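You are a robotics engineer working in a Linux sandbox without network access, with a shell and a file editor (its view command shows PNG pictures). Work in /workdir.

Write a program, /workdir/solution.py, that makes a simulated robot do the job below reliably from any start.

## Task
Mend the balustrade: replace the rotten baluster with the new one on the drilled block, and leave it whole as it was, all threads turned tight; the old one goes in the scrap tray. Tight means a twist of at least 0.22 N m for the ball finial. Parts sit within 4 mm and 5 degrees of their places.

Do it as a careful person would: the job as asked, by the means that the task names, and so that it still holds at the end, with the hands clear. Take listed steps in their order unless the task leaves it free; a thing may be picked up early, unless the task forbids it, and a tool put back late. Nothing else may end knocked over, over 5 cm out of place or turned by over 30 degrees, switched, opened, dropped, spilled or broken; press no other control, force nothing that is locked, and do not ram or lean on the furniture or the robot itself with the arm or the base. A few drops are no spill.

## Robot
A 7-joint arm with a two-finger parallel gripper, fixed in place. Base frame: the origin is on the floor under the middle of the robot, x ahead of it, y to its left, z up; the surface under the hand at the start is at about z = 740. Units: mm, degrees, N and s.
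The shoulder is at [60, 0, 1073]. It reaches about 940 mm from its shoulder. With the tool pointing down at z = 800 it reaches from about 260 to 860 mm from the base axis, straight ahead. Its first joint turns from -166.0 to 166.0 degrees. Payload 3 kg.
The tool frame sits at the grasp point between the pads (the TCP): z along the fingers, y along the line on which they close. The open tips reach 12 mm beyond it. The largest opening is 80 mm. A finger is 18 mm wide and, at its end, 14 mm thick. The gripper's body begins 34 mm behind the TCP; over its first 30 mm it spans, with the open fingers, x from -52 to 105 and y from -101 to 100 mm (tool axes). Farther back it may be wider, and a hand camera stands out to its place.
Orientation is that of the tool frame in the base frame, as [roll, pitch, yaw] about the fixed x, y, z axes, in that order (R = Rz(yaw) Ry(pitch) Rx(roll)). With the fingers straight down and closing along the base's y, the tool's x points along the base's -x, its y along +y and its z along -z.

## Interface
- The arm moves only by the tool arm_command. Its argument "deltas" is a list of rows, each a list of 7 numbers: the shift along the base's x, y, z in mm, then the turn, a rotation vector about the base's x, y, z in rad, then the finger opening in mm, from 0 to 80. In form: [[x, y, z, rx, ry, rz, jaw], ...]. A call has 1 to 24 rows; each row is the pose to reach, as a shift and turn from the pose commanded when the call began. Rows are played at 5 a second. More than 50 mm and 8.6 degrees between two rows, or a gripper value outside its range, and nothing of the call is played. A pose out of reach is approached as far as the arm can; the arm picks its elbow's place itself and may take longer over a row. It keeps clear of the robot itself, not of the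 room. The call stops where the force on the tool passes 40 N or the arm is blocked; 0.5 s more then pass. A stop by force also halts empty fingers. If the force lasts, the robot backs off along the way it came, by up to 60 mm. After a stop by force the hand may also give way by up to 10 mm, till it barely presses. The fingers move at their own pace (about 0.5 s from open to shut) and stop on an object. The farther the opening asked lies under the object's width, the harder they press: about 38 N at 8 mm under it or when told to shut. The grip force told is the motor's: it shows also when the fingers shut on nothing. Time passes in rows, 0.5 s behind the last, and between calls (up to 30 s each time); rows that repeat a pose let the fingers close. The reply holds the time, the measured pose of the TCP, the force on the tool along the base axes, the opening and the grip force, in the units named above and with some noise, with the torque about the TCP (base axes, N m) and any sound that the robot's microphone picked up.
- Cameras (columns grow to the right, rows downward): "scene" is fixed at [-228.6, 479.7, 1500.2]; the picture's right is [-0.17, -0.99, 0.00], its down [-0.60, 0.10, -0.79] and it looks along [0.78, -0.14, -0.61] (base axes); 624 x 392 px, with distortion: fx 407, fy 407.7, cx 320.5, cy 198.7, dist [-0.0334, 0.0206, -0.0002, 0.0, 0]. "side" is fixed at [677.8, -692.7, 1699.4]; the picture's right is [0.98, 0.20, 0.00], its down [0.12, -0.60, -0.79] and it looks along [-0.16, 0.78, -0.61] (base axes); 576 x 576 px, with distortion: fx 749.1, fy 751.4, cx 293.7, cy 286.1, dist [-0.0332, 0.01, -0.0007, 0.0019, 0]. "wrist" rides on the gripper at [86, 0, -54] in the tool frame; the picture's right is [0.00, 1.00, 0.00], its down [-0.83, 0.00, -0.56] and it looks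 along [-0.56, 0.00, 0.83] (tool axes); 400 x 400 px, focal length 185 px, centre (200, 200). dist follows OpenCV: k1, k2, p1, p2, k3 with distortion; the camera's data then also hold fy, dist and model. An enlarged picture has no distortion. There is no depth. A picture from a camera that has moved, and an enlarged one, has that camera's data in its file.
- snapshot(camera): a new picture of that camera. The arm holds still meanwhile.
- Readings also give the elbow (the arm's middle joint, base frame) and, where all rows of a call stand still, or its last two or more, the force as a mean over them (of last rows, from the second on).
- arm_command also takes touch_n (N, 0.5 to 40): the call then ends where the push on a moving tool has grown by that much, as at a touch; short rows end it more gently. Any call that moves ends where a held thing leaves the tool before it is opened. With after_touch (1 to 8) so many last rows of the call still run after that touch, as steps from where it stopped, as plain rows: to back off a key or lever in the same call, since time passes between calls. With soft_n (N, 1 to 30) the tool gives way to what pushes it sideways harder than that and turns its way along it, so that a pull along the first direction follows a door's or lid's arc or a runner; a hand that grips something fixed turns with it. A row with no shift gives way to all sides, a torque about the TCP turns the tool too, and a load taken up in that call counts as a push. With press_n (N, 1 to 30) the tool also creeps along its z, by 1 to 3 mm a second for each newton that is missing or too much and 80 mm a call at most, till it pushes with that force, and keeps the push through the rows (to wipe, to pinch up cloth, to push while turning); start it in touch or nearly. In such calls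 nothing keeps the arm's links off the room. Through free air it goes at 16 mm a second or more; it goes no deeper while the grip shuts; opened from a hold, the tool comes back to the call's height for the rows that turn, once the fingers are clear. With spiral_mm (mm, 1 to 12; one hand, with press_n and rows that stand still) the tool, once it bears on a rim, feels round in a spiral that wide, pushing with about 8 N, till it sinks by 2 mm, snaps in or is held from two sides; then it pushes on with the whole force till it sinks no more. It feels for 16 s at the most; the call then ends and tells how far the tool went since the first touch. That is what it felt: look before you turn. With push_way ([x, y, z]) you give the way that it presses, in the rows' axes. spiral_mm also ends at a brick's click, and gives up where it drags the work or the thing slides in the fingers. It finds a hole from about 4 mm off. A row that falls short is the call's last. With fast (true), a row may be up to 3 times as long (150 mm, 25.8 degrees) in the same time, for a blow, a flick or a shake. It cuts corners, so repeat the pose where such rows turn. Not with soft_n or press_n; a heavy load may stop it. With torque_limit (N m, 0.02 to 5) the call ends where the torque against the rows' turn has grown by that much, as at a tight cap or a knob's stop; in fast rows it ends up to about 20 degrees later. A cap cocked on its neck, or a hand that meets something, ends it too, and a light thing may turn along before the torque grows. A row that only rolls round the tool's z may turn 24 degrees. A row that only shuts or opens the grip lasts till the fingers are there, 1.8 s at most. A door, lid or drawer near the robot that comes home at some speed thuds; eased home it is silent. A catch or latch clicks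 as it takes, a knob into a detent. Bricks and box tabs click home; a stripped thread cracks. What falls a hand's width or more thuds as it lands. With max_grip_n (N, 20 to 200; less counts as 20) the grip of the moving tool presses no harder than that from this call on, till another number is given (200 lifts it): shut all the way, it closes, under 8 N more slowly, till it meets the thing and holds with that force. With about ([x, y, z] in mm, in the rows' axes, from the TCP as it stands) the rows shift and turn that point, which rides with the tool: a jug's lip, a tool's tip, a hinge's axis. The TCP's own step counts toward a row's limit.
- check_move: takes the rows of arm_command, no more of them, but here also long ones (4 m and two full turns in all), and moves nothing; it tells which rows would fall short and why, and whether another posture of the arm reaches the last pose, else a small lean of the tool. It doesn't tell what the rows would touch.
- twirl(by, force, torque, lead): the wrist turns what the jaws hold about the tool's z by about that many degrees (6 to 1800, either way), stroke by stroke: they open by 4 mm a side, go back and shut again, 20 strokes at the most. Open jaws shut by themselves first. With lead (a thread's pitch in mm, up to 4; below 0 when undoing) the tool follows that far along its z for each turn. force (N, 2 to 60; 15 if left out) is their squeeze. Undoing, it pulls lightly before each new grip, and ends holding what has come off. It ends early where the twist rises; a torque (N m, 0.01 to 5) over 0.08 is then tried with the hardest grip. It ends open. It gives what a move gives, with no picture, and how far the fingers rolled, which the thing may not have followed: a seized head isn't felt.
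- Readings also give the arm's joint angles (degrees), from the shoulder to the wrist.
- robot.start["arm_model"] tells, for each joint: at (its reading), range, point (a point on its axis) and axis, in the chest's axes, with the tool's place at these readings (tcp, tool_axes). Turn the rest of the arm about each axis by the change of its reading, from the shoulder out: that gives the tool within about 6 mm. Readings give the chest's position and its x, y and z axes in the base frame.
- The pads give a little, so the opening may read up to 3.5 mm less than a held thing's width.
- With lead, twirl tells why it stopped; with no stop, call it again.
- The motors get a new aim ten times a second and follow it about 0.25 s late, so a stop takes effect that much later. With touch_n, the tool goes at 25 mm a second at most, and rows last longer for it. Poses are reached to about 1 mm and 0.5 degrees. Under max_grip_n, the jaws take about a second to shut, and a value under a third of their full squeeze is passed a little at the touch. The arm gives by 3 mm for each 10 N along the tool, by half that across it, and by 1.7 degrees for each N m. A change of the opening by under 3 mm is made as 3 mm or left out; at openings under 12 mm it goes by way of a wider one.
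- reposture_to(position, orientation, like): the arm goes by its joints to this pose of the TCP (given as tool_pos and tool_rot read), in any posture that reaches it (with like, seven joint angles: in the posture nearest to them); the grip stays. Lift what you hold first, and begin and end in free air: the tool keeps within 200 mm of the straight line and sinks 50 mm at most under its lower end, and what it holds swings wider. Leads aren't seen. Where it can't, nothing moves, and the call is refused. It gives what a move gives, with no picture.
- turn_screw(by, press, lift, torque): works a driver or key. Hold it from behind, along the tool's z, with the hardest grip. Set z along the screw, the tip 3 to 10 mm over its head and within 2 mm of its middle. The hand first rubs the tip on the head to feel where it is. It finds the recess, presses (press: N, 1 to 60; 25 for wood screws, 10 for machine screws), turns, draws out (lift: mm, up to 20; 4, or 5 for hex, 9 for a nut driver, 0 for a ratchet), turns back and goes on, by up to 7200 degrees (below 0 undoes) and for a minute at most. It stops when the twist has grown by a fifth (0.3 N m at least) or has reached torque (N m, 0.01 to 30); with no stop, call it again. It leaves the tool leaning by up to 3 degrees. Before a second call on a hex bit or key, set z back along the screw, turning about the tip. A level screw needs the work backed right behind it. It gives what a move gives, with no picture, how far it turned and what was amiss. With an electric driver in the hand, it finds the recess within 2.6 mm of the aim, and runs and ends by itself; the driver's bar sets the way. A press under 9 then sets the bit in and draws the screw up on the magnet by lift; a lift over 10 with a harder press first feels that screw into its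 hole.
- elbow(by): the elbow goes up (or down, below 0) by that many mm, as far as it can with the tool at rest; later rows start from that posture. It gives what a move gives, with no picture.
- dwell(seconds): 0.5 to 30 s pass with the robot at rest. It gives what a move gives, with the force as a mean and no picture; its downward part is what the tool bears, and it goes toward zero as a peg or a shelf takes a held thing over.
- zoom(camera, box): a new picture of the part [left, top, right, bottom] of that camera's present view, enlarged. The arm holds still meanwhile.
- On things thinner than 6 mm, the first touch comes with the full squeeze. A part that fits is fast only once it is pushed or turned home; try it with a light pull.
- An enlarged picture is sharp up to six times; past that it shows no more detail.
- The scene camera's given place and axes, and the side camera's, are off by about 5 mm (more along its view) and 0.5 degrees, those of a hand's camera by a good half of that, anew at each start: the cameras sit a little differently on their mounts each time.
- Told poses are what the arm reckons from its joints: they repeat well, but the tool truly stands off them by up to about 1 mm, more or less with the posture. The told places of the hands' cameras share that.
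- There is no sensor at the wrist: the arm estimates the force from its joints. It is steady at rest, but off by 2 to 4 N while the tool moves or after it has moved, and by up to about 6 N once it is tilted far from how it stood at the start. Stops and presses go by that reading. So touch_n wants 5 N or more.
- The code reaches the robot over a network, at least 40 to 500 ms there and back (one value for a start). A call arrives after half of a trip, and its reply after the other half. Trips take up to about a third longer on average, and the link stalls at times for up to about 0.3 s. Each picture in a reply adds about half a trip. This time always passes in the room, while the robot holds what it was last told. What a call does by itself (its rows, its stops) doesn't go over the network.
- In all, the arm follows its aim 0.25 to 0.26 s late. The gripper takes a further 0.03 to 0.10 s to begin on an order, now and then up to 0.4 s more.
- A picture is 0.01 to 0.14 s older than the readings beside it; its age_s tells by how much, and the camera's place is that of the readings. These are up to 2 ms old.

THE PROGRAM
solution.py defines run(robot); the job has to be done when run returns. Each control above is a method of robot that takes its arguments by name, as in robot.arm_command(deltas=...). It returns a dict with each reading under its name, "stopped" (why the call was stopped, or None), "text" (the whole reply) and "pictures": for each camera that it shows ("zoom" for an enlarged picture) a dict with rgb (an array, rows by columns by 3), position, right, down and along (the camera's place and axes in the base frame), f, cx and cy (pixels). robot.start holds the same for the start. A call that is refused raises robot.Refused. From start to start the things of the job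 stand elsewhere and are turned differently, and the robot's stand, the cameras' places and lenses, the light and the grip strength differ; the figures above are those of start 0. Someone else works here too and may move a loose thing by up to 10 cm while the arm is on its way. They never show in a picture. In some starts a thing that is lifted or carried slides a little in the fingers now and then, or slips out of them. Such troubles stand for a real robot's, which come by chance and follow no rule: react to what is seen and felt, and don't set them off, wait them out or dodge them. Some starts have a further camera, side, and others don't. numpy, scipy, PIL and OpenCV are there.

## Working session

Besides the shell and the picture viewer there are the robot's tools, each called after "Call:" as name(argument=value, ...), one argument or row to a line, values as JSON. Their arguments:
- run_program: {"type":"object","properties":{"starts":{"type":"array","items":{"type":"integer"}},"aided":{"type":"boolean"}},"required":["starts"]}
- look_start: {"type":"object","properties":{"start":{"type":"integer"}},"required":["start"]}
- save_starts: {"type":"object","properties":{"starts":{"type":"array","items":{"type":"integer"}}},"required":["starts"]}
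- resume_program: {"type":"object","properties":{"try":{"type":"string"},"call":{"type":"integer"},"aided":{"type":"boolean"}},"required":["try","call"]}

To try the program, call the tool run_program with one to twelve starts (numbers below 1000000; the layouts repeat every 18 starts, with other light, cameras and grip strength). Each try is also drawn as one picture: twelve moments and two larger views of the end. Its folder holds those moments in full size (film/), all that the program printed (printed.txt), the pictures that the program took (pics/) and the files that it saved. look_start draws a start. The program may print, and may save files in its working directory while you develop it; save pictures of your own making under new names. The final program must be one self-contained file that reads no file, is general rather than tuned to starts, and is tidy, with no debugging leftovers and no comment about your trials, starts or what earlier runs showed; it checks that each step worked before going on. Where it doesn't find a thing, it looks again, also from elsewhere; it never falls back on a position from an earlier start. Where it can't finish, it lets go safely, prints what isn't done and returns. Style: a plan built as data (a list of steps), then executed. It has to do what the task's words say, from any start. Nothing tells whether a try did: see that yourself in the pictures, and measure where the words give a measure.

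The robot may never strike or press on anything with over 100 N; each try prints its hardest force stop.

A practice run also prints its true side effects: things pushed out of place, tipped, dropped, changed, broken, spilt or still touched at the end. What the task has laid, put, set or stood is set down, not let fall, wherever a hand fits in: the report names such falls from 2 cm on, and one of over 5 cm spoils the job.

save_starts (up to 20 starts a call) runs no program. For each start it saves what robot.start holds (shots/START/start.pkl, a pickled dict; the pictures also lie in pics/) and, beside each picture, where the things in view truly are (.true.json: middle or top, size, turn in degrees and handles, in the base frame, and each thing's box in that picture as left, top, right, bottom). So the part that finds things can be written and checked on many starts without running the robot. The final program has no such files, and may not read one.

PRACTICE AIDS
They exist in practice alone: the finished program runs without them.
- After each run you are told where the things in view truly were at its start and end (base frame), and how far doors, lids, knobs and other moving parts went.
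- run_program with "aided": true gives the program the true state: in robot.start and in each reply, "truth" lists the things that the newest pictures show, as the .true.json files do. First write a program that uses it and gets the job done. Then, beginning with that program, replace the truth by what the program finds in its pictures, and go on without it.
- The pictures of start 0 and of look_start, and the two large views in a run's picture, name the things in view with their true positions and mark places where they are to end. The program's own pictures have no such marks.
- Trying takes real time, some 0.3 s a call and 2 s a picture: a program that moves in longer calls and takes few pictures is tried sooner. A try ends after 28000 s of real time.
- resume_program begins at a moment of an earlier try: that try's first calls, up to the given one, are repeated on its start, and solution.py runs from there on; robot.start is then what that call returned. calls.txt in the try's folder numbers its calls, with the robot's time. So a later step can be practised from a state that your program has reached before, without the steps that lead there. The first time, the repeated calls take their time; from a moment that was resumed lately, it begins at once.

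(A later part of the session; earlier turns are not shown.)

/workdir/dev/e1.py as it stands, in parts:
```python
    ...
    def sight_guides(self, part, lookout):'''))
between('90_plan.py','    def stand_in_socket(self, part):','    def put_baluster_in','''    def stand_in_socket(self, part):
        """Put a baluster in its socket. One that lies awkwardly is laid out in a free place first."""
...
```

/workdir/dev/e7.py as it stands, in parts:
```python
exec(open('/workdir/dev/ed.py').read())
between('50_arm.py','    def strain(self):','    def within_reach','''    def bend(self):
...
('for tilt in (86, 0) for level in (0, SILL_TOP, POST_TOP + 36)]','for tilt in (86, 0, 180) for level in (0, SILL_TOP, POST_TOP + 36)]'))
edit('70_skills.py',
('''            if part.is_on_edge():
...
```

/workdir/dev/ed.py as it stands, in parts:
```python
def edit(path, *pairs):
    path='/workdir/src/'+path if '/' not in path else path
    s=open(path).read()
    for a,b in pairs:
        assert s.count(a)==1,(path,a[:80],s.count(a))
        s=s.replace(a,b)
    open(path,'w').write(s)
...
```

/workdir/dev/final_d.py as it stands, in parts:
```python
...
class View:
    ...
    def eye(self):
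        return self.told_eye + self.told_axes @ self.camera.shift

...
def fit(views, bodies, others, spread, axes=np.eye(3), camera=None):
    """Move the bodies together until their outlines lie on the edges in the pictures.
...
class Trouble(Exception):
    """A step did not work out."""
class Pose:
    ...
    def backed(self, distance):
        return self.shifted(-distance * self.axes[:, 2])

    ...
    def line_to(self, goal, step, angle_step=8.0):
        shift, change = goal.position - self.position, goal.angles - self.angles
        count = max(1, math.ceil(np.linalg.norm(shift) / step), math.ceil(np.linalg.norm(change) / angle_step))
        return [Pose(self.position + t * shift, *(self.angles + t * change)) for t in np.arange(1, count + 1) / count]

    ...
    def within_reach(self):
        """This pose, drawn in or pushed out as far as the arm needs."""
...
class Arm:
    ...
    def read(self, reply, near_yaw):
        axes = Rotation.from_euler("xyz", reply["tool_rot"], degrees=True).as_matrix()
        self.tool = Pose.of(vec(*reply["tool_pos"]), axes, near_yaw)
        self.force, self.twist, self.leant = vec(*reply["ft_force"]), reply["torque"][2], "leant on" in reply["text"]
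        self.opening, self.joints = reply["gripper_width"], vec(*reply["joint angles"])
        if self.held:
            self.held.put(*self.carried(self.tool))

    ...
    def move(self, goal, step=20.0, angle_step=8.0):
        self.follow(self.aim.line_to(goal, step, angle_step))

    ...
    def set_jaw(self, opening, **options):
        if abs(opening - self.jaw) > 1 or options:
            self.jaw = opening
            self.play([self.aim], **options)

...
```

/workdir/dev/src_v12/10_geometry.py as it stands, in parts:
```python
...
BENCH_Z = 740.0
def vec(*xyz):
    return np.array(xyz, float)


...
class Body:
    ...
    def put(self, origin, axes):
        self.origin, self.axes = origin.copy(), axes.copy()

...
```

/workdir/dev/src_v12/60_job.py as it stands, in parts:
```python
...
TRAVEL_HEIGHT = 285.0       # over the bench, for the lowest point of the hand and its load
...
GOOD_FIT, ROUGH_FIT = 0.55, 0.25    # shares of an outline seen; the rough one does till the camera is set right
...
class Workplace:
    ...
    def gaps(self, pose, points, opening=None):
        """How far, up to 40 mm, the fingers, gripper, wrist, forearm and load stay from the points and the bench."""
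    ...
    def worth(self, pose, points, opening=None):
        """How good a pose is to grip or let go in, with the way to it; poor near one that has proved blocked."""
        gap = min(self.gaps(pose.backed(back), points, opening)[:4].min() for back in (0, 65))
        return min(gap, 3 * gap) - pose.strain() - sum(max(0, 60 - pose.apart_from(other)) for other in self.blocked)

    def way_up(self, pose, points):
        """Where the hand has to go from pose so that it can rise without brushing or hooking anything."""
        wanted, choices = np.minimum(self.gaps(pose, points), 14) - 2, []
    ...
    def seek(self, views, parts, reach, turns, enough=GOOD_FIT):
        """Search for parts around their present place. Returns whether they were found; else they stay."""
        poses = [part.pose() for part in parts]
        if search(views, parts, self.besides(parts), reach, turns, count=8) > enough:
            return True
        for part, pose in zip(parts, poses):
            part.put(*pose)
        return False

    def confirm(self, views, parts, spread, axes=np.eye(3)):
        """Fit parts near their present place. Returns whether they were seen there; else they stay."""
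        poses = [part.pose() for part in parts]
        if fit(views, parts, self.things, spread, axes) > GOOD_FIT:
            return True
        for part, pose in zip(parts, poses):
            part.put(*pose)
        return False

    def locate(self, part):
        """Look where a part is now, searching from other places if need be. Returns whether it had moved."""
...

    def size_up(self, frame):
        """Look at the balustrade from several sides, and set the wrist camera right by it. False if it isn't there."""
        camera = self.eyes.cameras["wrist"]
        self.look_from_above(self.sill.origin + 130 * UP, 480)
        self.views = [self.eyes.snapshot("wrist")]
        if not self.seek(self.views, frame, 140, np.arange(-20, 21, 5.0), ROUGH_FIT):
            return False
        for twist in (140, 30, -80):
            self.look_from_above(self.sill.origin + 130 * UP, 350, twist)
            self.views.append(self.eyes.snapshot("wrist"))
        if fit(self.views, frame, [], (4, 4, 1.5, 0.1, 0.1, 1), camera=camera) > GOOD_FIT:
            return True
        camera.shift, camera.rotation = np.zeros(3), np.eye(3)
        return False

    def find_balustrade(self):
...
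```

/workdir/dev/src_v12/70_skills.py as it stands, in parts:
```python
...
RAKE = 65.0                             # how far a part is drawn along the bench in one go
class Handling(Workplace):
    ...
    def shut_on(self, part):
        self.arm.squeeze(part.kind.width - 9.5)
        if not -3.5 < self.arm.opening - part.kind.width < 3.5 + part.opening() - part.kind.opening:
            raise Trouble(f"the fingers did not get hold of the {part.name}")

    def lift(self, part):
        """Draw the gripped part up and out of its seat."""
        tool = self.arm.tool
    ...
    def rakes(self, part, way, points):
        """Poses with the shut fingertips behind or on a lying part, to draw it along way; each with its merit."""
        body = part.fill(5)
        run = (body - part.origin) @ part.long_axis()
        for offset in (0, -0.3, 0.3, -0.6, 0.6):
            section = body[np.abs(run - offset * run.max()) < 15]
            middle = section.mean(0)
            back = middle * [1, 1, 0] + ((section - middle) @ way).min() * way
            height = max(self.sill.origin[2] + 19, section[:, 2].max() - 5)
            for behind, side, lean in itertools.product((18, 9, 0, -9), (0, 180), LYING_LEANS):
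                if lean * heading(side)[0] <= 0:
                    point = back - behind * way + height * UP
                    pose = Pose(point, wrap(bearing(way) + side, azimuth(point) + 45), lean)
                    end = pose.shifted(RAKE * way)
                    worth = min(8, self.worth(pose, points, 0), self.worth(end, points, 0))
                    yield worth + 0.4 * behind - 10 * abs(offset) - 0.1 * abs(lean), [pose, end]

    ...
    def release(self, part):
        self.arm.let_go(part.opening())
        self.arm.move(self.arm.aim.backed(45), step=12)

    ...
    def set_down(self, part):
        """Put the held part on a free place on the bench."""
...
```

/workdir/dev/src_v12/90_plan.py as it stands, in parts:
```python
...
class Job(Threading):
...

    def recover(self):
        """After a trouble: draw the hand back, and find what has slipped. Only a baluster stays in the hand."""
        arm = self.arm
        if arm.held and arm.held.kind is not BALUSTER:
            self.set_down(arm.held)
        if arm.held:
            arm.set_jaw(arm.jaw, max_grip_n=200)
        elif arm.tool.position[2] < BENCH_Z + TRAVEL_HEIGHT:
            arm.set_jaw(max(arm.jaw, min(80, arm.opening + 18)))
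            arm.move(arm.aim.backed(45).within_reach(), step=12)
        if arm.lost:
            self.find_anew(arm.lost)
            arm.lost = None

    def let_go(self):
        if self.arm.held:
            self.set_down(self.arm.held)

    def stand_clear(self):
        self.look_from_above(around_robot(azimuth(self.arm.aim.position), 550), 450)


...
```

```bash
cd /workdir && cat src/30_vision.py | sed -n 1,215p; cat dev/t_cal.py; cat dev/t822.py; cat dev/t_sw.py
```

```text
# ---------------------------------------------------------------- pictures

def ramp(values, low, high):
    return np.clip((values - low) / (high - low), 0, 1).astype(np.float32)


def log_colours(rgb):
    """Brightness, warmth and yellowness; a change of light only shifts the first."""
    r, g, b = np.log(rgb).transpose(2, 0, 1)
    return np.dstack([(r + g + b) / 3, r - g, g - b])


class Camera:
    """How far a camera truly sits from its told place, in its own axes, and how it renders the bench."""

    def __init__(self):
        self.shift, self.rotation, self.bench_colour = np.zeros(3), np.eye(3), None

    def learn_bench(self, views):
        """The bench top is the large bluish green surface in front of the robot."""
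        x, y = np.meshgrid(np.arange(-200, 1000, 10.0), np.arange(-900, 900, 10.0))
        plane = np.dstack([x, y, np.full_like(x, BENCH_Z)])
        near = np.abs(np.hypot(x, y) - 675) < 325
        colours = np.vstack([v.sample(v.colour, v.project(plane)[0])[near & v.shows(plane)] for v in views])
        colours = colours[colours[:, 0] <= np.percentile(colours[:, 0], 85)]
        middle = np.median(colours[colours[:, 1] <= np.percentile(colours[:, 1], 15)], axis=0)
        for _ in range(5):
            middle = np.median(colours[(np.abs(colours - middle) < [0.8, 0.07, 0.1]).all(1)], axis=0)
        self.bench_colour = middle


class View:
    """One picture with its camera."""

    def __init__(self, picture, camera, hand):
        self.camera, self.hand, self.tints = camera, hand, {}
        self.told_eye = vec(*picture["position"])
        self.told_axes = Rotation.from_matrix(np.array([picture[k] for k in ("right", "down", "along")]).T).as_matrix()
        self.f, self.centre = float(picture["f"]), vec(picture["cx"], picture["cy"]) - 0.5
        self.rgb = np.ascontiguousarray(picture["rgb"], np.uint8)
        if picture.get("dist") is not None:
            lens, plain = (np.array([[self.f, 0, self.centre[0]], [0, fy, self.centre[1]], [0, 0, 1]])
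                           for fy in (picture.get("fy", self.f), self.f))
            self.rgb = cv2.undistort(self.rgb, lens, np.array(picture["dist"], float), None, plain)
        rgb = self.rgb.astype(np.float32)
        self.colour = log_colours(cv2.GaussianBlur(rgb + 10, (0, 0), 0.8))
        self.relief = 1.2 * cv2.GaussianBlur(log_colours(rgb + 30), (0, 0), 0.8)    # keeps dark edges in place
        self.size = vec(self.rgb.shape[1], self.rgb.shape[0])

    @property
    def eye(self):
        return self.told_eye + self.told_axes @ self.camera.shift

    @property
    def axes(self):
        return self.told_axes @ self.camera.rotation

    def project(self, points):
        local = (points - self.eye) @ self.axes
        depth = np.maximum(local[..., 2], 1e-3)
        return self.centre + self.f * local[..., :2] / depth[..., None], depth

    def shows(self, points, margin=2):
        pixels, depth = self.project(points)
        return (depth > 20) & np.all((pixels > margin) & (pixels < self.size - 1 - margin), -1)

    def sample(self, image, pixels):
        return cv2.remap(image, pixels.astype(np.float32), None, cv2.INTER_LINEAR, borderMode=cv2.BORDER_REPLICATE)

    def tint(self, name):
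        """For each pixel, from 0 to 1, how much it looks like bench, wood, red plastic or grey wood."""
        if not self.tints:
            light, warm, yellow = (self.colour - self.camera.bench_colour).transpose(2, 0, 1)
            red = ramp(warm - yellow, 0.36, 0.5) * ramp(warm, 0.35, 0.5)
            bench = self.bench_mask(light, warm, yellow)
            self.tints = {"bench": bench, "red": red, "wood": ramp(warm, 0.15, 0.36) * (1 - red),
                          "grey": ramp(warm, 0.4, 0.2) * (1 - bench)}
        return self.tints[name]

    def bench_mask(self, light, warm, yellow):
        """Plainly green pixels, and the worn patches that join them without a sharp edge."""
        calm = cv2.GaussianBlur(warm + 0.12 * np.maximum(light, 0), (0, 0), 1.2)
        loose = (calm < 0.22) & (np.abs(yellow - 0.02) < 0.12) & (light > -1.0) & (self.clear_of([]) > 0)
        plain = ndimage.binary_opening(loose & (calm < 0.1), np.ones((3, 3)))
        patches, count = ndimage.label(loose & (ndimage.gaussian_gradient_magnitude(light, 0.8) < 0.035))
        green = np.r_[0, ndimage.mean(plain, patches, np.arange(1, count + 1))] > 0.5
        return cv2.morphologyEx((plain | green[patches]).astype(np.float32), cv2.MORPH_CLOSE, np.ones((3, 3)))

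    def clear_of(self, bodies):
        """0 where the gripper or one of the bodies covers the picture, 1 elsewhere."""
        mask = np.ones(self.rgb.shape[:2], np.float32)
        for body in bodies + self.hand:
            for solid in body.solids:
                pixels, depth = self.project(body.world(solid.fill(15)))
                if (depth > 10).any():
                    cv2.fillConvexPoly(mask, cv2.convexHull(pixels[depth > 10].astype(np.int32)), 0)
        return mask

    def tint_at(self, name, points, clear):
        """A tint at a grid of points, and where the picture shows them."""
        pixels = self.project(points)[0]
        seen = self.shows(points) * self.sample(clear, pixels)
        return self.sample(self.tint(name), pixels) * seen, seen

    def outline(self, bodies, others):
        """The samples of the bodies' edges that this picture should show."""
        eye = self.eye
        spacing = max(2.0, 7 * np.linalg.norm(bodies[0].origin - eye) / self.f)
        rows = np.vstack([body.edges(eye, spacing) for body in bodies])
        rows = rows[self.shows(rows[:, :3], 4)]
        for body in bodies + others + self.hand:
            if len(rows):
                rows = rows[~body.blocks(rows[:, :3], eye)]
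        return rows


class EdgeSearch:
    """How strong the picture's edges are across each sample of a model's outline."""

    STEPS = 48

    def __init__(self, view, rows, body, reach):
        points, self.weight = rows[:, :3], rows[:, 6]
        pixels, depth = view.project(points)
        tangent = view.project(points + 0.1 * rows[:, 3:6])[0] - pixels
        tangent /= np.linalg.norm(tangent, axis=1, keepdims=True) + 1e-9
        normal = tangent[:, ::-1] * [1, -1]
        pixel = depth / view.f
        self.noise = np.hypot(0.15, 0.45 * pixel)
        self.step = np.maximum(reach / self.STEPS, pixel / 3)
        offsets = np.arange(-self.STEPS, self.STEPS + 1) * (self.step / pixel)[:, None]
        across = pixels[:, None] + offsets[..., None] * normal[:, None]
        gap = np.maximum(1.0, self.step / pixel)[:, None, None] * normal[:, None]
        change = sum(view.sample(view.relief, across + gap + k * tangent[:, None])
                     - view.sample(view.relief, across - gap + k * tangent[:, None]) for k in (-2, 0, 2)) / 3
        self.strength = np.linalg.norm(change * [1.0, 1.6, 1.0], axis=2)
        if body.tint == "wood":     # lines drawn on the bench are no edges of it
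            self.strength *= 1 - np.minimum(*(view.sample(view.tint("bench"), across + k * gap) for k in (-4, 4)))

        local = (points - view.eye) @ view.axes
        by_local = np.c_[normal, -(normal * local[:, :2]).sum(1) / local[:, 2]]
        by_world = by_local @ view.axes.T
        self.by_body = np.c_[by_world, np.cross(points - body.origin, by_world)]
        self.by_camera = -np.c_[by_local, np.cross(local, by_local)]

    def peaks(self, count=4):
        """The strongest edges across each sample: their offsets in mm and how much they count."""
        s = self.strength
        height = np.where((s[:, 1:-1] > s[:, :-2]) & (s[:, 1:-1] >= s[:, 2:]), s[:, 1:-1], 0)
        index = np.argsort(-height, axis=1)[:, :count]
        before, top, after = (np.take_along_axis(s, index + k, 1) for k in range(3))
        between = np.clip(0.5 * (before - after) / np.minimum(before - 2 * top + after, -1e-9), -1, 1)
        height = np.take_along_axis(height, index, 1)
        return (index + 1 + between - self.STEPS) * self.step[:, None], height ** 2 / (height ** 2 + 0.06 ** 2)

    def score(self, changes):
        """For each change of pose, how well the outline would lie on edges."""
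        worth = ndimage.maximum_filter1d(self.strength / (self.strength + 0.12), 5, axis=1)
        worth -= worth.mean(1, keepdims=True)
        keep = np.arange(0, len(worth), 1 + len(worth) // 250)
        index = np.rint(changes @ self.by_body[keep].T / self.step[keep]).astype(int) + self.STEPS
        return (worth[keep, np.clip(index, 0, 2 * self.STEPS)] * self.weight[keep]).sum(1)


def fit(views, bodies, others, spread, axes=np.eye(3), camera=None):
    """Move the bodies together until their outlines lie on the edges in the pictures.

    spread is how far the pose may be off: mm along the axes, then degrees about them. With camera,
    that camera's seat is corrected too. Returns the share of the outline that was seen, counted
    for the direction in which it holds the bodies worst.
    """
    lead, others = bodies[0], [b for b in others if b not in bodies]
    sigma = np.r_[spread[:3], np.radians(spread[3:]), (3.0,) * 3, (0.006,) * 3] + 1e-7
    if camera is None:
        sigma[6:] = 1e-7
    frame = np.kron(np.eye(2), axes)
    extent = np.linalg.norm(lead.fill(200) - lead.origin, axis=1).max()
    widest = max(3.0, 1.3 * (sigma[:3].max() + extent * sigma[3:6].max()))
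    total = np.zeros(12)
    for stage, reach in enumerate((widest, min(widest, 5.0), 3.0, 2.0)):
        outlines = [(view, view.outline(bodies, others)) for view in views]
        searches = [EdgeSearch(view, rows, lead, reach) for view, rows in outlines if len(rows) > 5]
        if not searches:
            return 0.0
        change = np.zeros(12)
        if stage == 0:
            random, width = np.random.default_rng(0), sigma[:6]
            for _ in range(4):
                tried = change[:6] + np.vstack([np.zeros(6), random.uniform(-1, 1, (2500, 6))]) * width
                change[:6] = tried[np.argmax(sum(s.score(tried @ frame.T) for s in searches))]
                width = width * 0.45
        slopes = np.vstack([np.c_[s.by_body @ frame, s.by_camera * (camera is not None)] for s in searches])
        offsets, worth = (np.vstack(x) for x in zip(*(s.peaks() for s in searches)))
        noise, weight = (np.concatenate([getattr(s, k) for s in searches]) for k in ("noise", "weight"))
        for blur in np.geomspace(reach / 3, reach / 12, 8):
            miss = offsets - (slopes @ change)[:, None]
            share = worth * np.exp(-0.5 * miss ** 2 / (blur ** 2 + 2 * noise[:, None] ** 2))
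            share /= share.sum(1, keepdims=True) + 0.15
            w = 0.2 * weight / noise ** 2
            normal = (slopes.T * (w * share.sum(1))) @ slopes + np.diag(sigma ** -2.0)
            pull = slopes.T @ (w * (share * offsets).sum(1)) - total / sigma ** 2
            change = sigma * np.linalg.solve(normal * np.outer(sigma, sigma), pull * sigma)
        total += change
        motion = frame @ change[:6]
        move_together(bodies, lead.origin.copy(), motion[:3], turn(motion[3:]))
        if camera is not None:
            camera.shift = camera.shift + camera.rotation @ change[6:9]
            camera.rotation = camera.rotation @ turn(change[9:])
    on_edge = ((np.abs(miss) < 0.3 + 2 * noise[:, None]) & (worth > 0.3)).any(1)
    holds = weight[:, None] * (slopes[:, :3] @ axes.T @ lead.axes) ** 2
    return min(on_edge @ weight / (weight.sum() + 3), ((on_edge @ holds + 4) / (holds.sum(0) + 5)).min())


exec(open('/workdir/dev/t822.py').read().split("if __name__")[0])
import os, time
from multiprocessing import Pool
def one(run):
    try:
        names = [os.path.basename(f)[:-4] for f in sorted(glob.glob('/workdir/runs/%s/pics/*_wrist.png' % run))][:5]
        cams = {os.path.basename(f)[4:-4]: Camera() for f in glob.glob('/workdir/runs/%s/pics/000_*.png' % run)}
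        first = [load(run + '/', '000_' + n, cams[n]) for n in cams] if 0 else [load(run, '000_' + n, cams[n]) for n in cams]
        for v in first: v.camera.learn_bench([v])
        cam = cams['wrist']; w = Fake(); frame = w.group(w.sill)
        search(first, frame, [], 800, HALF_TURN, 8)
        views = [load(run, names[1], cam)]
        search(views, frame, [], 140, np.arange(-20, 21, 5.0), 8)
        views += [load(run, n, cam) for n in names[2:]]
        pose, out, t = [p.pose() for p in frame], [], time.process_time()
        for shift in ((0, 0), (5, 0), (-5, 0), (0, 5), (0, -5), (4, 4), (4, -4), (-4, 4), (-4, -4)):
            for p, q in zip(frame, pose): p.put(*q)
            cam.shift, cam.rotation = vec(*shift, 0), np.eye(3)
            out.append((fit(views, frame, [], (6, 6, 1.5, 0.1, 0.1, 1), camera=cam), cam.shift))
        best = max(out, key=lambda o: o[0])
        return '%s %s best %s spread of good %.1f t %.1f' % (run, ' '.join('%.2f' % o[0] for o in out), best[1].round(1), max(np.linalg.norm(o[1] - best[1]) for o in out if o[0] > best[0] - 0.05), (time.process_time() - t) / 9)
    except Exception as e: return run + ' ' + repr(e)[:80]
if __name__ == '__main__':
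    runs = [os.path.basename(d) for p in sys.argv[1:] for d in sorted(glob.glob('/workdir/runs/%s*' % p))]
    with Pool(4) as p:
        for l in p.imap(one, runs): print(l)
import glob, json, sys
exec(''.join(open(f).read() for f in sorted(glob.glob('/workdir/src/[1-9]*.py'))))
np.set_printoptions(precision=2, suppress=True, linewidth=200)
CAM = np.array([[0, 1, 0], [-0.83, 0, -0.56], [-0.56, 0, 0.83]]); CAM /= np.linalg.norm(CAM, axis=1, keepdims=True)
def load(run, name, camera, opening=80):
    f = glob.glob('/workdir/runs/%s*/pics/%s*.png' % (run, name))[0]
    p = json.load(open(f[:-4] + '.json')); p['rgb'] = cv2.imread(f)[..., ::-1].copy(); hand = []
    for k in ('position', 'right', 'down', 'along'): p[k] = np.array(p[k], float)
    if 'wrist' in f or 'zoom' in f:
        R = np.array([p[k] for k in ('right', 'down', 'along')]).T @ CAM
        R = Rotation.from_matrix(R).as_matrix()
        hand = [hand_in_view(p['position'] - R @ CAMERA_MOUNT, R, opening)]
    return View(p, camera, hand)
class Fake(Workplace):
    def __init__(s):
        global Arm, Eyes
        A, E = Arm, Eyes; Arm = lambda r: None; Eyes = lambda r, a: None
        Workplace.__init__(s, None); Arm, Eyes = A, E
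if __name__ == '__main__':
    run = '113_start822'; cam = Camera(); cam.learn_bench([load(run, '000_wrist', cam)]); print(cam.bench_colour)
    w = Fake(); frame = w.group(w.sill)
    for first, rest in (('003', ['006', '008', '011']), ('031', ['038', '040', '043'])):
        cam.shift, cam.rotation = np.zeros(3), np.eye(3)
        move_together(frame, w.sill.origin, vec(516, 411, 740) - w.sill.origin, yawed(-75 - w.sill.yaw()))
        views = [load(run, first, cam)]
        print('seek', search(views, frame, [], 140, np.arange(-20, 21, 5.0), 8), w.sill.origin, w.sill.yaw())
        views += [load(run, n, cam) for n in rest]
        for k in range(3):
            print('fit', fit(views, frame, [], (4, 4, 1.5, 0.1, 0.1, 1), camera=cam), w.sill.origin, w.sill.yaw(), cam.shift, np.degrees(Rotation.from_matrix(cam.rotation).as_rotvec()))
exec(open('/workdir/dev/t822.py').read().split("if __name__")[0])
import os
for p in sys.argv[1:]:
  for d in sorted(glob.glob('/workdir/runs/%s*' % p)):
    run = os.path.basename(d)
    cams = {os.path.basename(f)[4:-4]: Camera() for f in glob.glob('/workdir/runs/%s/pics/000_*.png' % run)}
    first = [load(run, '000_' + n, cams[n]) for n in cams]
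    for v in first: v.camera.learn_bench([v])
    sides = np.arange(-150, 151, 5.0)
    ring = np.array([[around_robot(side, radius) for side in sides] for radius in range(400, 751, 25)])
    bench = np.max([view.tint_at("bench", ring, view.clear_of([]))[0] for view in first], axis=0).sum(0)
    print(run, ''.join('#' if b > 3 else '.' for b in bench), len(first))
```

```bash
cd /workdir && grep -n "def move_together" -A12 src/10_geometry.py; grep -n "def pose" -B2 -A8 src/10_geometry.py; grep -n "part.put(\*pose)\|body.put(\*pose)" src/*.py; cat src/20_parts.py | sed -n 1,109p; python3 dev/t_sw.py 113_ | head -14
```

```text
260:def move_together(bodies, pivot, shift, rotation):
261-    for body in bodies:
262-        body.put(pivot + shift + rotation @ (body.origin - pivot), rotation @ body.axes)
263-
264-
233-        return (world - self.origin) @ self.axes
234-
235:    def pose(self):
236-        return self.origin.copy(), self.axes.copy()
237-
238-    def put(self, origin, axes):
239-        self.origin, self.axes = origin.copy(), axes.copy()
240-
241-    def yaw(self):
242-        return bearing(self.axes[:, 0])
243-
src/40_search.py:62:            body.put(*pose)
src/40_search.py:64:        body.put(*pose)
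src/40_search.py:85:    part.put(*pose)
src/60_job.py:151:            part.put(*pose)
src/60_job.py:160:            part.put(*pose)
src/60_job.py:234:        part.put(*pose)
# ---------------------------------------------------------------- the parts (mm)

STUD_X = (-135.0, 135.0)
SOCKET_X = (-81.0, -27.0, 27.0, 81.0)
SILL_TOP, POST_TOP, STUD_TOP = 36.0, 166.0, 211.0
BELLY_Z, SHOULDER_Z, TIP_Z = 42.0, 65.0, 77.5   # a baluster's bellies, shoulders and tenon tips, from its middle
FINIAL_FOOT = 28.6                      # from the middle of the ball down to the finial's foot
THREAD_PITCH, THREAD_DEPTH = 1.25, 7.5
BLOCK_TOP, TRAY_FLOOR = 24.0, 4.0
HALF_TURN = np.arange(0, 180, 7.5)
BALUSTER_RESTS = ([(90, 0, 0)] + [(0, 0, level) for level in (0, 14, BLOCK_TOP, SILL_TOP)]
                  + [(tilt, 0, level) for tilt in (84, 70, 50, 25) for level in (0, 18, SILL_TOP)])
RAIL_RESTS = [(0, 0, 0), (90, 0, 0), (0, 0, POST_TOP + 14)] + [(0, slope, 0) for slope in range(6, 60, 8)]

HALF_BALUSTER = [(11.2, 1.2), (10.5, 2.6), (7, 6.4), (8.2, 16), (13, 41), (12.3, 47.4), (8.2, 53.2), (11.4, 56.2),
                 (11.4, SHOULDER_Z), (6.1, SHOULDER_Z + 0.01), (6.1, 71), (5.4, 73.5), (3.5, TIP_Z)]


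class Kind:
    """A sort of part: its solids, and how it is gripped.

    grip: from its origin up to the grip; width: between the pads; opening: of the fingers on their way to it;
    depth: of its seat; rests: how it may come to rest after a fall, as tilt, slope and level over the bench.
    The first rest is the one in which it lies flat.
    """

    def __init__(self, solids, tint="wood", grip=0.0, width=0.0, opening=0.0, depth=0.0, rests=()):
        self.solids, self.tint, self.rests = solids, tint, rests
        self.grip, self.width, self.opening, self.depth = grip, width, opening, depth
        self.round = isinstance(solids[0], Lathe)
        self.points = np.vstack([solid.fill(5) for solid in solids])
        self.hull = Box(self.points.min(0), self.points.max(0))

    def height(self, tilt=0.0, slope=0.0):
        """How high its origin is over what it rests on, when it is tipped like this."""
        return -(self.points @ tipped(tilt, slope).T)[:, 2].min()


STUDS = {x: Lathe([(4, POST_TOP), (4, STUD_TOP - 2), (2.9, STUD_TOP)], x) for x in STUD_X}
SOCKETS = {x: Hole(x, SILL_TOP, 6.5) for x in SOCKET_X}
SILL = Kind([Box((-165, -42.5, 0), (165, 42.5, SILL_TOP)), *STUDS.values(), *SOCKETS.values()]
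            + [Box((x - 17, -17, SILL_TOP), (x + 17, 17, POST_TOP)) for x in STUD_X])
BALUSTER = Kind([Lathe([(r, -z) for r, z in HALF_BALUSTER[::-1]] + HALF_BALUSTER)],
                grip=51, width=24.5, opening=42, depth=12.5, rests=BALUSTER_RESTS)
DRILLED_RAIL = Kind([Box((-160, -19, -7), (160, 19, 7))]
                    + [Hole(x, 7, 5) for x in STUD_X] + [Hole(x, 7, 6.5) for x in SOCKET_X],
                    grip=8, width=38, opening=52, depth=45, rests=RAIL_RESTS)
HANDRAIL = Kind([Box((-172.5, -25, -11), (172.5, 25, 11), 2.0)] + [Hole(x, 11, 5) for x in STUD_X],
                grip=4, width=50, opening=64, depth=31, rests=RAIL_RESTS)
FINIAL = Kind([Lathe([(15, -FINIAL_FOOT), (15, -23.8), (7.5, -17.1), (8.2, -14.8), (13.5, -10.2), (16.7, -3.1),
                      (17, 2.9), (13.7, 11.2), (8, 15.6), (2.3, 17.1)])],
              width=33.5, opening=52, depth=2,
              rests=[(tilt, 0, level) for tilt in (86, 0, 180) for level in (0, SILL_TOP, POST_TOP + 36)])
BLOCK = Kind([Bound([(48, 0), (48, BLOCK_TOP)])], tint="grey")
TRAY = Kind([Pan((-59, -104, 0), (59, 104, 29), 1.5)], tint="red")
TRAY_HOLLOW = Box((-48, -93, 1), (48, 93, 99))


class Part(Body):
    """A thing of the job.

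    base is the part that carries it and home its place on the sill; slack is how many degrees a finial is undone.
    A part that has fallen is still to be set down properly, wherever it has landed.
    """

    def __init__(self, name, kind, home=None):
        super().__init__(name, kind.solids, tint=kind.tint)
        self.kind, self.home, self.base, self.slack, self.fallen = kind, home, None, 0.0, False

    def set_on(self, base, place):
        self.base = base
        self.put(base.world(place), base.axes)

    def lies(self):
        return self.tilt() > 12

    def is_upended(self):
        """Whether a rail stands on its edge, or a finial on its ball."""
        return self.kind is FINIAL and self.tilt() > 150 or not self.kind.round and abs(self.axes[2, 1]) > 0.5

    def long_axis(self):
        return self.axes[:, 2 if self.kind.round and not self.is_upended() else 0]

    def turns(self):
        """The turns about the upright that make the part look different."""
        if abs(self.axes[2, 2]) < 0.98 if self.kind.round else abs(self.axes[2, 0]) > 0.05:
            return np.r_[HALF_TURN, HALF_TURN + 180]
        return [0.0] if self.kind.round else HALF_TURN

    def is_righted_by(self, grip):
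        """Whether the hand, from this grip, can turn the lying part upright and still stay off the bench."""
        head = self.axes[:, 2]
        if self.kind is BALUSTER:
            return abs(self.local(grip.position)[2]) > 25
        lean = grip.lean - math.degrees(math.atan2(-head @ heading(grip.yaw), head[2]))
        return -68 < lean < 48 and abs(grip.axes[:, 1] @ head) < 0.2

    def opening(self):
        """How wide the fingers are on their way to the part; a lying finial may be taken end to end."""
        return self.kind.opening + 12 * (self.kind is FINIAL and self.lies())

    def grip_point(self):
        return self.world(self.kind.grip * UP)

    def guides(self):
        """The studs or the socket that the part goes onto."""
        if not self.kind.round:
            return list(STUDS.values())
        return [{**STUDS, **SOCKETS}[self.home[0]]]
113_start822 ............................################################# 3
113_start823 ..........................#######################............ 3
113_start824 ...........................#############...#####............. 3
113_start825 .......###############################....................... 3
113_start826 ............................###################.............. 3
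113_start827 ..........................################.#######........... 3
113_start828 ............................#####################............ 3
113_start829 ...........................#######################........... 3
113_start830 ...........................#####################............. 3
113_start831 ...........................##..#####################......... 3
113_start832 ................#################..######.................... 3
113_start834 ...........................#######################........... 3
```

```bash
cd /workdir && cat dev/debug.py; cat dev/h816.py; cat dev/lg.sh; cat src/40_search.py | sed -n 75,129p
```

```text
# ======== development logging (not part of the solution)
import pickle, inspect, traceback, os
np.set_printoptions(precision=1, suppress=True, linewidth=200)
_S = dict(clock=0, n=0, calls=0, rec=[], truth=None, log=None, job=None, k=0)
def _log(*a):
    print('%5.1f #%d' % (_S['clock'], _S['calls']), *a, file=_S['log'], flush=True)
def _swivel(r):
    axes = Rotation.from_euler('xyz', r['tool_rot'], degrees=True).as_matrix()
    span = unit(Pose.of(vec(*r['tool_pos']), axes).wrist()[0] - SHOULDER); e = vec(*r['elbow']) - SHOULDER
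    side = unit(np.cross(UP, span)); return math.degrees(math.atan2(e @ side, e @ np.cross(span, side)))
class _Robot:
    def __init__(s, r): s.r, s.start, s.Refused = r, r.start, r.Refused
    def __getattr__(s, name):
        def call(**kw):
            r = getattr(s.r, name)(**kw); _S['calls'] += 1
            _S['clock'] = r.get('clock', _S['clock']); _S['truth'] = r.get('truth', _S['truth'])
            if name == 'check_move' and 'short' in r['text']: _log('   check', r['text'][-110:])
            if 'limit at 40' in (r.get('stopped') or ''): _log('   FORCE', r['stopped'])
            if name == 'reposture_to': _log('   reposture', r['joint angles'], r['stopped'])
            if name == 'arm_command':
                who = [f.function for f in inspect.stack()[3:9] if f.function not in ('_f', 'follow')]
                ex = [l for l in r['text'].split('\n') if l.startswith(('sound', 'heard', 'out of reach')) or 'leant' in l]
                _log('  ', '<'.join(who[:3]), len(kw['deltas']), {k: v for k, v in kw.items() if k != 'deltas'} or '', vec(*r['tool_pos']), 'F', vec(*r['ft_force']), 'Tz', r['torque'][2], 'w', r['gripper_width'], (r['stopped'] or '')[:90], r.get('sound', ''), *ex, 'J', ' '.join('%d' % a for a in r['joint angles']), 'sw %d' % _swivel(r))
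            return r
        return call
_view = Eyes.view
def _v(self, name, pic):
    v = _view(self, name, pic); t = self.arm.tool; v.n = _S['n']; _S['n'] += 1
    _S['rec'].append(dict(pic={**pic, 'position': v.told_eye}, p=t.position, R=t.axes, w=self.arm.opening, camera=name, truth=_S['truth'])); return v
Eyes.view = _v
_fit = fit
_fits = []
def fit(views, bodies, others, spread, *a, **k):
    before = bodies[0].pose(); who = [f.function for f in inspect.stack()[1:4]]
    cam = views[0].camera
    entry = dict(views=[v.n for v in views], bodies=[(b.name, *b.pose()) for b in bodies], others=[(b.name, *b.pose()) for b in others if b not in bodies], spread=spread, axes=a, cam=(cam.shift, cam.rotation, cam.bench_colour), who=who, guides=[float(s.origin[0]) if hasattr(s,'origin') else float(s.centre[0]) for s in bodies[0].solids] if bodies[0].name == 'guides' else None)
    r = _fit(views, bodies, others, spread, *a, **k); b = bodies[0]
    if who[0] in ('fit_held', 'search', 'find_rest'): return r
    return _note(views, bodies, entry, who, before, r)
_held = fit_held
def fit_held(view, part, others, tool):
    axes = tool.axes
    cam = view.camera; before = part.pose(); who = ['check_hold'] + [f.function for f in inspect.stack()[2:4]]
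    entry = dict(views=[view.n], bodies=[(part.name, *before)], others=[(b.name, *b.pose()) for b in others if b is not part], spread=(3,.5,3,.3,3,.3), axes=(axes,), cam=(cam.shift, cam.rotation, cam.bench_colour), who=who, guides=None)
    return _note([view], [part], entry, who, before, _held(view, part, others, tool))
def _note(views, bodies, entry, who, before, r):
    b = bodies[0]
    entry.update(after=[b.pose() for b in bodies], share=r); _fits.append(entry)
    tr = ''
    if _S['truth']:
        ts = [t for t in _S['truth'] if t.get('centre') and (b.name.split()[-1] in t['name'])]
        if ts:
            t = min(ts, key=lambda t: np.linalg.norm(vec(*t['centre']) - b.origin)); tr = 'true %s %s %s' % (t['centre'], t['yaw'], t.get('tilt'))
    _log('fit%d' % (len(_fits) - 1), '<'.join(who[:2]), 'v%d' % views[-1].n, b.name, len(bodies), '%.2f' % r, b.origin, 'yaw %.1f tilt %.1f' % (b.yaw(), b.tilt()), 'd', b.origin - before[0], tr)
    return r
_KINDS = {k: v for k, v in globals().items() if isinstance(v, Kind)}
class _P(pickle.Pickler):
    def persistent_id(s, o):
        if isinstance(o, _Robot): return 'robot'
        if isinstance(o, View): return 'view'
        if isinstance(o, type) and o.__name__ in globals() and globals()[o.__name__] is o and o.__module__ == Kind.__module__: return 'g:' + o.__name__
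        for k, v in _KINDS.items():
            if o is v: return 'g:' + k
            if o is v.solids: return 's:' + k
class _U(pickle.Unpickler):
    def persistent_load(s, i): return _S['robot'] if i == 'robot' else None if i == 'view' else _Job if i == 'g:Job' else globals()[i[2:]] if i[0] == 'g' else globals()[i[2:]].solids
_Job = Job
def _wrap(k, title, step):
    def f(job, *a):
        _S['job'] = job; _S['k'] = k; _log('==', k, title)
        if k > 1 and not os.path.exists('state%d.pkl' % k):
            globals()['Job'] = _Job
            with open('state%d.pkl' % k, 'wb') as o: _P(o).dump((job, _S['calls']))
        return step(job, *a)
    return f
PLAN = [(t, _wrap(k, t, s), *a) for k, (t, s, *a) in enumerate(PLAN)]
_RESUME = None
_DROPS = []
_LOST = None
_TABLE = None
_lift = Handling.lift
def _l(self, part):
    key = (part.name, part.base is self.sill)
    if _DROPS and _DROPS[0] == 'timed':
        rng = _S.setdefault('rng', np.random.default_rng(int(1000 * abs(sum(_S['robot'].start['joint angles']))) + int(_S['robot'].start['pictures']['wrist']['rgb'].sum()))); done = _S.setdefault('done', set())
        key = (part.name, _S['k'] > 7); _S['fuse'] = None
        if key not in done and rng.uniform() < _DROPS[1].get(part.name.split()[-1] + ('_back' if key[1] else ''), _DROPS[1].get(part.name.split()[-1], 0)): _S['fuse'] = int(1 + rng.exponential(8))
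        done.add(key)
    if _DROPS and _DROPS[0] == 'stud' and part.kind is FINIAL and part.base is self.sill and _stud(part, 'off'):
        self.arm.pick_up(part); part.base = None; h = _S['rng'].uniform(2, 14); self.arm.move(self.arm.aim.shifted(h * UP), step=4); _drop(self.arm, 'off %.0f' % h)
    _lift(self, part)
    for d in list(_DROPS):
        if isinstance(d, tuple) and d[0] == part.name:
            _DROPS.remove(d); a = self.arm
            a.move(Pose(a.aim.position + vec(*d[1]), a.aim.yaw, a.aim.lean + d[2], a.aim.roll))
            a.held = None; a.lost = part; a.set_jaw(min(80, part.kind.width + 25)); raise Trouble('dropped ' + part.name)
Handling.lift = _l
def _stud(part, phase):
    rng = _S.setdefault('rng', np.random.default_rng(int(1000 * abs(sum(_S['robot'].start['joint angles']))) + int(_S['robot'].start['pictures']['wrist']['rgb'].sum()))); done = _S.setdefault('done', set())
    if (part.name, phase) in done: return False
    done.add((part.name, phase)); return rng.uniform() < _DROPS[1]
def _drop(a, tag):
    part = a.lost = a.held; a.held = None; part.fallen = True; a.set_jaw(45); raise Trouble('dropped %s %s' % (part.name, tag))
_hover = Handling.hover
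def _h(self, origin, yaw):
    _hover(self, origin, yaw); part = self.arm.held
    if _DROPS and _DROPS[0] == 'stud' and part.kind is FINIAL and _stud(part, 'on'):
        h = _S['rng'].uniform(0, 8); self.arm.move(self.arm.aim.shifted(-h * UP), step=4); _drop(self.arm, 'on %.0f' % (8 - h))
Handling.hover = _h
_follow = Arm.follow
def _f(self, poses):
    if self.held and _S.get('fuse'):
        if _S['fuse'] <= len(poses):
            _follow(self, poses[:_S['fuse']]); _S['fuse'] = None; part = self.lost = self.held; self.held = None; part.fallen = True
            self.set_jaw(min(80, part.kind.width + 25)); raise Trouble('dropped %s at %s' % (part.name, self.tool.position.round()))
        _S['fuse'] -= len(poses)
    return _follow(self, poses)
Arm.follow = _f
_mend = Arm.mend_aim
def _m(self):
    _log('   gap', (self.tool.position - self.aim.position).round(1), 'held' if self.held else '', 'st %d' % self.aim.stretch()); _mend(self)
Arm.mend_aim = _m
_choose = Workplace.choose
def _c(self, options):
    r = _choose(self, options); _log('   choose', inspect.stack()[1].function, '%.0f' % r[0], r[1][0].angles); return r
Workplace.choose = _c
_attempt = attempt
def attempt(title, *actions):
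    def guard(a):
        def g():
            try: a()
            except Trouble: raise
            except Exception: print(traceback.format_exc()[-900:]); raise
        return g
    return _attempt(title, *map(guard, actions))
_run = run
_print = print
def print(*a, **k):
    if 'file' not in k: _print('%5.1f #%d !!' % (_S['clock'], _S['calls']), *a, file=_S['log'], flush=True)
    _print(*a, **k)
def run(robot):
    _S['log'] = open('log.txt', 'w')
    try:
        _S['robot'] = r = _Robot(robot)
        global _RESUME, _LOST
        if _TABLE: _RESUME, _LOST = _TABLE[min(_TABLE, key=lambda t: abs(t - robot.start['clock']))]
        if _RESUME:
            job, _S['calls'] = _U(open('%s/state%d.pkl' % _RESUME[:2], 'rb')).load()
            job.views = []; job.blocked = []; job.random = np.random.default_rng(0); job.eyes.offsets = getattr(job.eyes, 'offsets', []); job.eyes.first = [job.eyes.snapshot('scene')]; job.arm.pick_lean = 0; job.arm.joints = vec(*robot.start['joint angles'])
            if not getattr(job, 'first_stand', None): job.first_stand = _U(open('%s/state2.pkl' % _RESUME[0], 'rb')).load()[0].sill
            if _LOST:
                a = job.arm; a.read(robot.start, azimuth(vec(*robot.start['tool_pos'])) + 45); a.aim = a.tool; a.jaw = 80; job.parts[_LOST].base = None; job.parts[_LOST].fallen = True; job.parts[_LOST].slack = FREE_AFTER; a.move(a.aim.backed(45)); job.find_anew(job.parts[_LOST])
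            globals()['Job'] = lambda robot: job
            PLAN[:] = PLAN[_RESUME[1]:_RESUME[2]]
        _run(r)
    except Exception: print(traceback.format_exc()[-900:])
    finally: pickle.dump(_S['rec'], open('rec.pkl', 'wb')); pickle.dump(_fits, open('fits.pkl', 'wb')); _S['log'].close()

# ---- harness: from the jammed state of 816
def _tr():
    return [(x['name'][:4], x.get('centre'), x.get('yaw')) for x in _S['truth'] or [] if ('finial' in x['name'] and x['centre'][2] > 900) or 'sill' in x['name']]
_inch = Threading.inch
def _i(self, finial, way, *a, **k):
    r = _inch(self, finial, way, *a, **k); t = _tr()
    _print('%.0f:%.0f/%s' % (_S['clock'], self.astray(), (t[1][2] - t[0][2]) if len(t) > 1 else '?'), end=' '); return r
Threading.inch = _i
def _only(job):
    name = min(('first finial', 'second finial'), key=lambda n: job.parts[n].origin[0])
    job.take_off_finial(name)
def run(robot):
    _S['log'] = open('log.txt', 'w')
    robot.arm_command(deltas=[[0, 0, 0, 0, 0, 0, 52]] * 3)
    robot.arm_command(deltas=[[0, 0, 25 * i, 0, 0, 0, 52] for i in range(1, 8)])
    r = robot.dwell(seconds=0.5)
    _S['robot'] = rb = _Robot(robot)
    rb.start = {**r, 'pictures': {n: robot.snapshot(camera=n)['pictures'][n] for n in ('scene', 'wrist')}}
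    PLAN[:] = PLAN[:2] + [('unscrew', _only)]
    _run(rb)
# lg.sh RUN [from-step] : compact log
d=$(ls -d /workdir/runs/$1*|head -1); awk -v k="== ${2:-}" 'index($0,k){f=1} f' $d/log.txt | grep -v 'search<' | grep -v 'stroke<' | grep -v 'rate<' | sed -E 's/ Tz [-0-9.]+//; s/ +/ /g; s/\[ /[/g' | cut -c1-${W:-170}
        for slid, play in ((0, 1), (3, 2), (7, 2), (11, 2), (15, 2), (20, 3)):
            part.put(pinch - turned @ pivot - slid * UP, turned)
            spread = (1 + play, 0.5, play, 0.3, play + min(abs(swung) / 4, 7), skew)
            seen = fit([view], [part], others, spread, tool.axes)
            change = (np.linalg.norm(part.world(pivot) - pinch) + 0.5 * angle_between(part.axes[:, 2], axes[:, 2])
                      + 3 / skew * angle_between(part.axes @ axes.T @ line, line))
            found.append((seen + 0.5 * tint_share([view], part, [], part.tint) - 0.004 * change, seen, part.pose()))
        _, seen, pose = max(found, key=lambda entry: entry[0])
        if swung > 0 and seen > 0.75 or swung > 20 and part.kind is not BALUSTER:
            break
    part.put(*pose)
    return seen


class Bench:
    """Where the bench top is free, and how high the things on it stand that have no model."""

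    MIDDLE, REACH, CELL, TALL = vec(250, 0, 0), 850.0, 10.0, 270.0

    def __init__(self, views, known, z):
        self.z = z
        self.grid = level_grid(self.MIDDLE, self.REACH, self.CELL, z)
        # The bright hand tints the picture near it, so that part counts half.
        masks = [(view.clear_of([]) + cv2.erode(view.clear_of([]), np.ones((131, 41)))) / 2 for view in views]
        height = np.full(self.grid.shape[:2], self.TALL)
        for level in np.arange(self.TALL - 15, -1, -15):
            open_air = [view.tint_at("bench", self.grid + level * UP, mask)[0] for view, mask in zip(views, masks)]
            height[np.sum(open_air, axis=0) > 0.9] = level
        patches, _ = ndimage.label(ndimage.binary_opening(height == 0, np.ones((5, 5))))
        large = (np.bincount(patches.ravel()) > 150)[patches] & (patches > 0)
        top = cv2.fillConvexPoly(np.zeros(large.shape, np.uint8), cv2.convexHull(np.argwhere(large)[:, ::-1]), 1) > 0
        height[self.distance_to(known) < 30] = 0
        height = ndimage.grey_opening(height, 2)
        self.room, self.inland = self.distance_from(~top | (height > 0)), self.distance_from(~top)
        radius = np.linalg.norm(self.grid[..., :2] - SHOULDER[:2], axis=2)
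        beyond = top[self.cells(SHOULDER + 0.85 * (self.grid - SHOULDER))] & (radius > 760)
        height[(ndimage.distance_transform_edt(top) < 3) & ~beyond | (radius > 1000)] = 0
        self.height = height
        flank = ndimage.minimum_filter(height, 3)
        self.points = np.vstack([(self.grid + level * UP)[(height >= level) & (flank < level + 15)]
                                 for level in np.arange(15, self.TALL + 1, 15)])

    def cells(self, points):
        index = np.rint((points[..., :2] - self.grid[0, 0, :2]) / self.CELL).astype(int)
        return tuple(np.moveaxis(np.clip(index, 0, len(self.grid) - 1), -1, 0))

    def distance_to(self, bodies):
        """For each cell, how far it lies from the ground that the bodies cover."""
        covered = np.zeros(self.grid.shape[:2], bool)
        for body in bodies:
            covered[self.cells(body.fill(7))] = True
        return self.distance_from(covered)

    def distance_from(self, cells):
        return ndimage.distance_transform_edt(~cells) * self.CELL
```

```bash
cd /workdir && sed -n 50,66p src/40_search.py && python3 - <<'E'
exec(open('/workdir/dev/ed.py').read())
edit('10_geometry.py', ('''def move_together(bodies, pivot, shift, rotation):
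''', '''def put_all(bodies, poses):
    for body, pose in zip(bodies, poses):
        body.put(*pose)


def move_together(bodies, pivot, shift, rotation):
'''))
edit('60_job.py',
('''        """How good a pose is to grip or let go in, with the way to it; poor near one that has proved blocked."""
        gap = min(self.gaps(pose.backed(back), points, opening)[:4].min() for back in (0, 65))
''', '''        """How good a pose is to grip or let go in, with the way to it; poor near one that has proved blocked."""
        opening = self.arm.jaw if opening is None else opening
        gap = min(self.gaps(pose.backed(back), points, opening)[:4].min() for back in (0, 65))
        if (np.abs((points - pose.position) @ pose.axes) < (8, opening / 2, 11)).all(1).any():
            gap = min(gap, -13)     # something else would be pinched along with the part
'''),
('''count=8) > enough:
            return True
        for part, pose in zip(parts, poses):
            part.put(*pose)
''', '''count=8) > enough:
            return True
        put_all(parts, poses)
'''),
('''spread, axes) > GOOD_FIT:
            return True
        for part, pose in zip(parts, poses):
            part.put(*pose)
''', '''spread, axes) > GOOD_FIT:
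            return True
        put_all(parts, poses)
'''),
('sides = np.arange(-150, 151, 5.0)', 'sides = np.arange(-120, 121, 5.0)'),
('''    def size_up(self, frame):
        """Look at the balustrade from several sides, and set the wrist camera right by it. False if it isn't there."""
        camera = self.eyes.cameras["wrist"]
''', '''    def set_camera_right(self, frame):
        """Fit the balustrade and the wrist camera's seat together, from several guesses. Returns whether one fits."""
        camera, poses, fits = self.eyes.cameras["wrist"], [part.pose() for part in frame], []
        for guess in itertools.product((0, -5, 5), (0, -5, 5), (0,)):
            put_all(frame, poses)
            camera.shift, camera.rotation = vec(*guess), np.eye(3)
            seen = fit(self.views, frame, [], (6, 6, 1.5, 0.1, 0.1, 1), camera=camera)
            if seen > GOOD_FIT:
                fits.append((seen - 0.01 * np.linalg.norm(guess), camera.shift, camera.rotation,
                             [part.pose() for part in frame]))
        _, camera.shift, camera.rotation, poses = max(fits, key=lambda entry: entry[0],
                                                      default=(0, np.zeros(3), np.eye(3), poses))
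        put_all(frame, poses)
        return bool(fits)

    def size_up(self, frame):
        """Look at the balustrade from several sides, and set the wrist camera right by it. False if it isn't there."""
'''),
('''        if fit(self.views, frame, [], (4, 4, 1.5, 0.1, 0.1, 1), camera=camera) > GOOD_FIT:
            return True
        camera.shift, camera.rotation = np.zeros(3), np.eye(3)
        return False
''', '''        return self.set_camera_right(frame)
'''))
edit('70_skills.py',
('''part.opening() - part.kind.opening:
            raise Trouble(f"the fingers did not get hold of the {part.name}")
''', '''part.opening() - part.kind.opening:
            self.release(part)
            self.locate(self.tray)
            raise Trouble(f"the fingers did not get hold of the {part.name}")
'''),
('''                    worth = min(8, self.worth(pose, points, 0), self.worth(end, points, 0))
''', '''                    worth = min(8, *(self.worth(step, points, 0) for step in [pose] + pose.line_to(end, RAKE / 4)))
'''))
edit('90_plan.py',
('''    def recover(self):
''', '''    def draw_back(self):
        """Open the empty hand, where it is among the things, and take it back."""
        arm = self.arm
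        if arm.tool.position[2] < BENCH_Z + TRAVEL_HEIGHT:
            arm.set_jaw(max(arm.jaw, min(80, arm.opening + 18)))
            arm.move(arm.aim.backed(45).within_reach(), step=12)

    def recover(self):
'''),
('''        elif arm.tool.position[2] < BENCH_Z + TRAVEL_HEIGHT:
            arm.set_jaw(max(arm.jaw, min(80, arm.opening + 18)))
            arm.move(arm.aim.backed(45).within_reach(), step=12)
        if arm.lost:''', '''        else:
            self.draw_back()
        if arm.lost:'''),
('''            self.set_down(self.arm.held)

    def stand_clear''', '''            self.set_down(self.arm.held)
        else:
            self.draw_back()

    def stand_clear'''))
E
sed -n 280,330p runs/113_start826*/calls.txt | cut -c1-200; cat runs/113_start826*/printed.txt
```

```text
    return total[0] / total[1]


def search(views, bodies, others, reach, turns, count=5):
    """Put the bodies where they match the pictures best. Returns the share of their outline seen there."""
    start = [body.pose() for body in bodies]
    best = (0.0, 0.0, start)
    for score, shift, angle in likely_places(views, bodies, others, reach, turns, count):
        move_together(bodies, start[0][0], shift, yawed(angle))
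        seen = fit(views, bodies, others, (8, 8, 0, 0, 0, 6 if len(turns) > 1 else 0))
        best = max(best, (seen + score, seen, [body.pose() for body in bodies]), key=lambda b: b[0])
        for body, pose in zip(bodies, start):
            body.put(*pose)
    for body, pose in zip(bodies, best[2]):
        body.put(*pose)
    return best[1]

280 561.2 s arm_command
281 561.3 s zoom
282 564.5 s arm_command
283 564.6 s zoom
284 582.6 s check_move
285 585.0 s arm_command
286 585.0 s zoom
287 586.9 s arm_command
288 588.5 s arm_command
289 589.5 s arm_command
290 590.5 s arm_command
291 593.0 s check_move
292 596.1 s arm_command
293 599.0 s arm_command
294 602.7 s arm_command
295 603.9 s arm_command
296 609.3 s arm_command
297 610.2 s arm_command
298 610.3 s snapshot
299 613.3 s arm_command
300 613.4 s snapshot
301 627.4 s arm_command
302 627.5 s zoom
303 630.7 s arm_command
304 630.8 s zoom
305 634.0 s arm_command
306 634.1 s zoom
307 649.8 s check_move
308 652.2 s arm_command
309 652.2 s zoom
310 654.1 s arm_command
311 656.9 s arm_command
312 657.0 s snapshot
313 657.8 s arm_command
314 674.7 s arm_command
315 675.7 s arm_command
316 677.1 s arm_command
317 677.2 s check_move
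318 679.0 s arm_command
319 679.1 s zoom
320 681.0 s arm_command
321 682.5 s arm_command
322 684.7 s arm_command
323 684.7 s snapshot
324 685.6 s arm_command
325 702.2 s arm_command
326 703.6 s arm_command
327 705.0 s arm_command
328 705.1 s check_move
329 706.9 s arm_command
330 707.0 s zoom
put the handrail back: the fingers did not get hold of the handrail
put the handrail back: the fingers did not get hold of the handrail
put the handrail back: the fingers did not get hold of the handrail
put the handrail back: the fingers did not get hold of the handrail
Not done: put the handrail back; screw the second finial tight; keep the balustrade in its place; screw the first finial tight; set the balustrade straight; check the balustrade; stand clear
```

```bash
cd /workdir && python3 - <<'E'
exec(open('/workdir/dev/ed.py').read())
edit('40_search.py', ('''        for body, pose in zip(bodies, start):
            body.put(*pose)
    for body, pose in zip(bodies, best[2]):
        body.put(*pose)
''', '''        put_all(bodies, start)
    put_all(bodies, best[2])
'''))
E
sh dev/mk.sh; awk 'length>120' src/*.py
```

```text
(no output)
```

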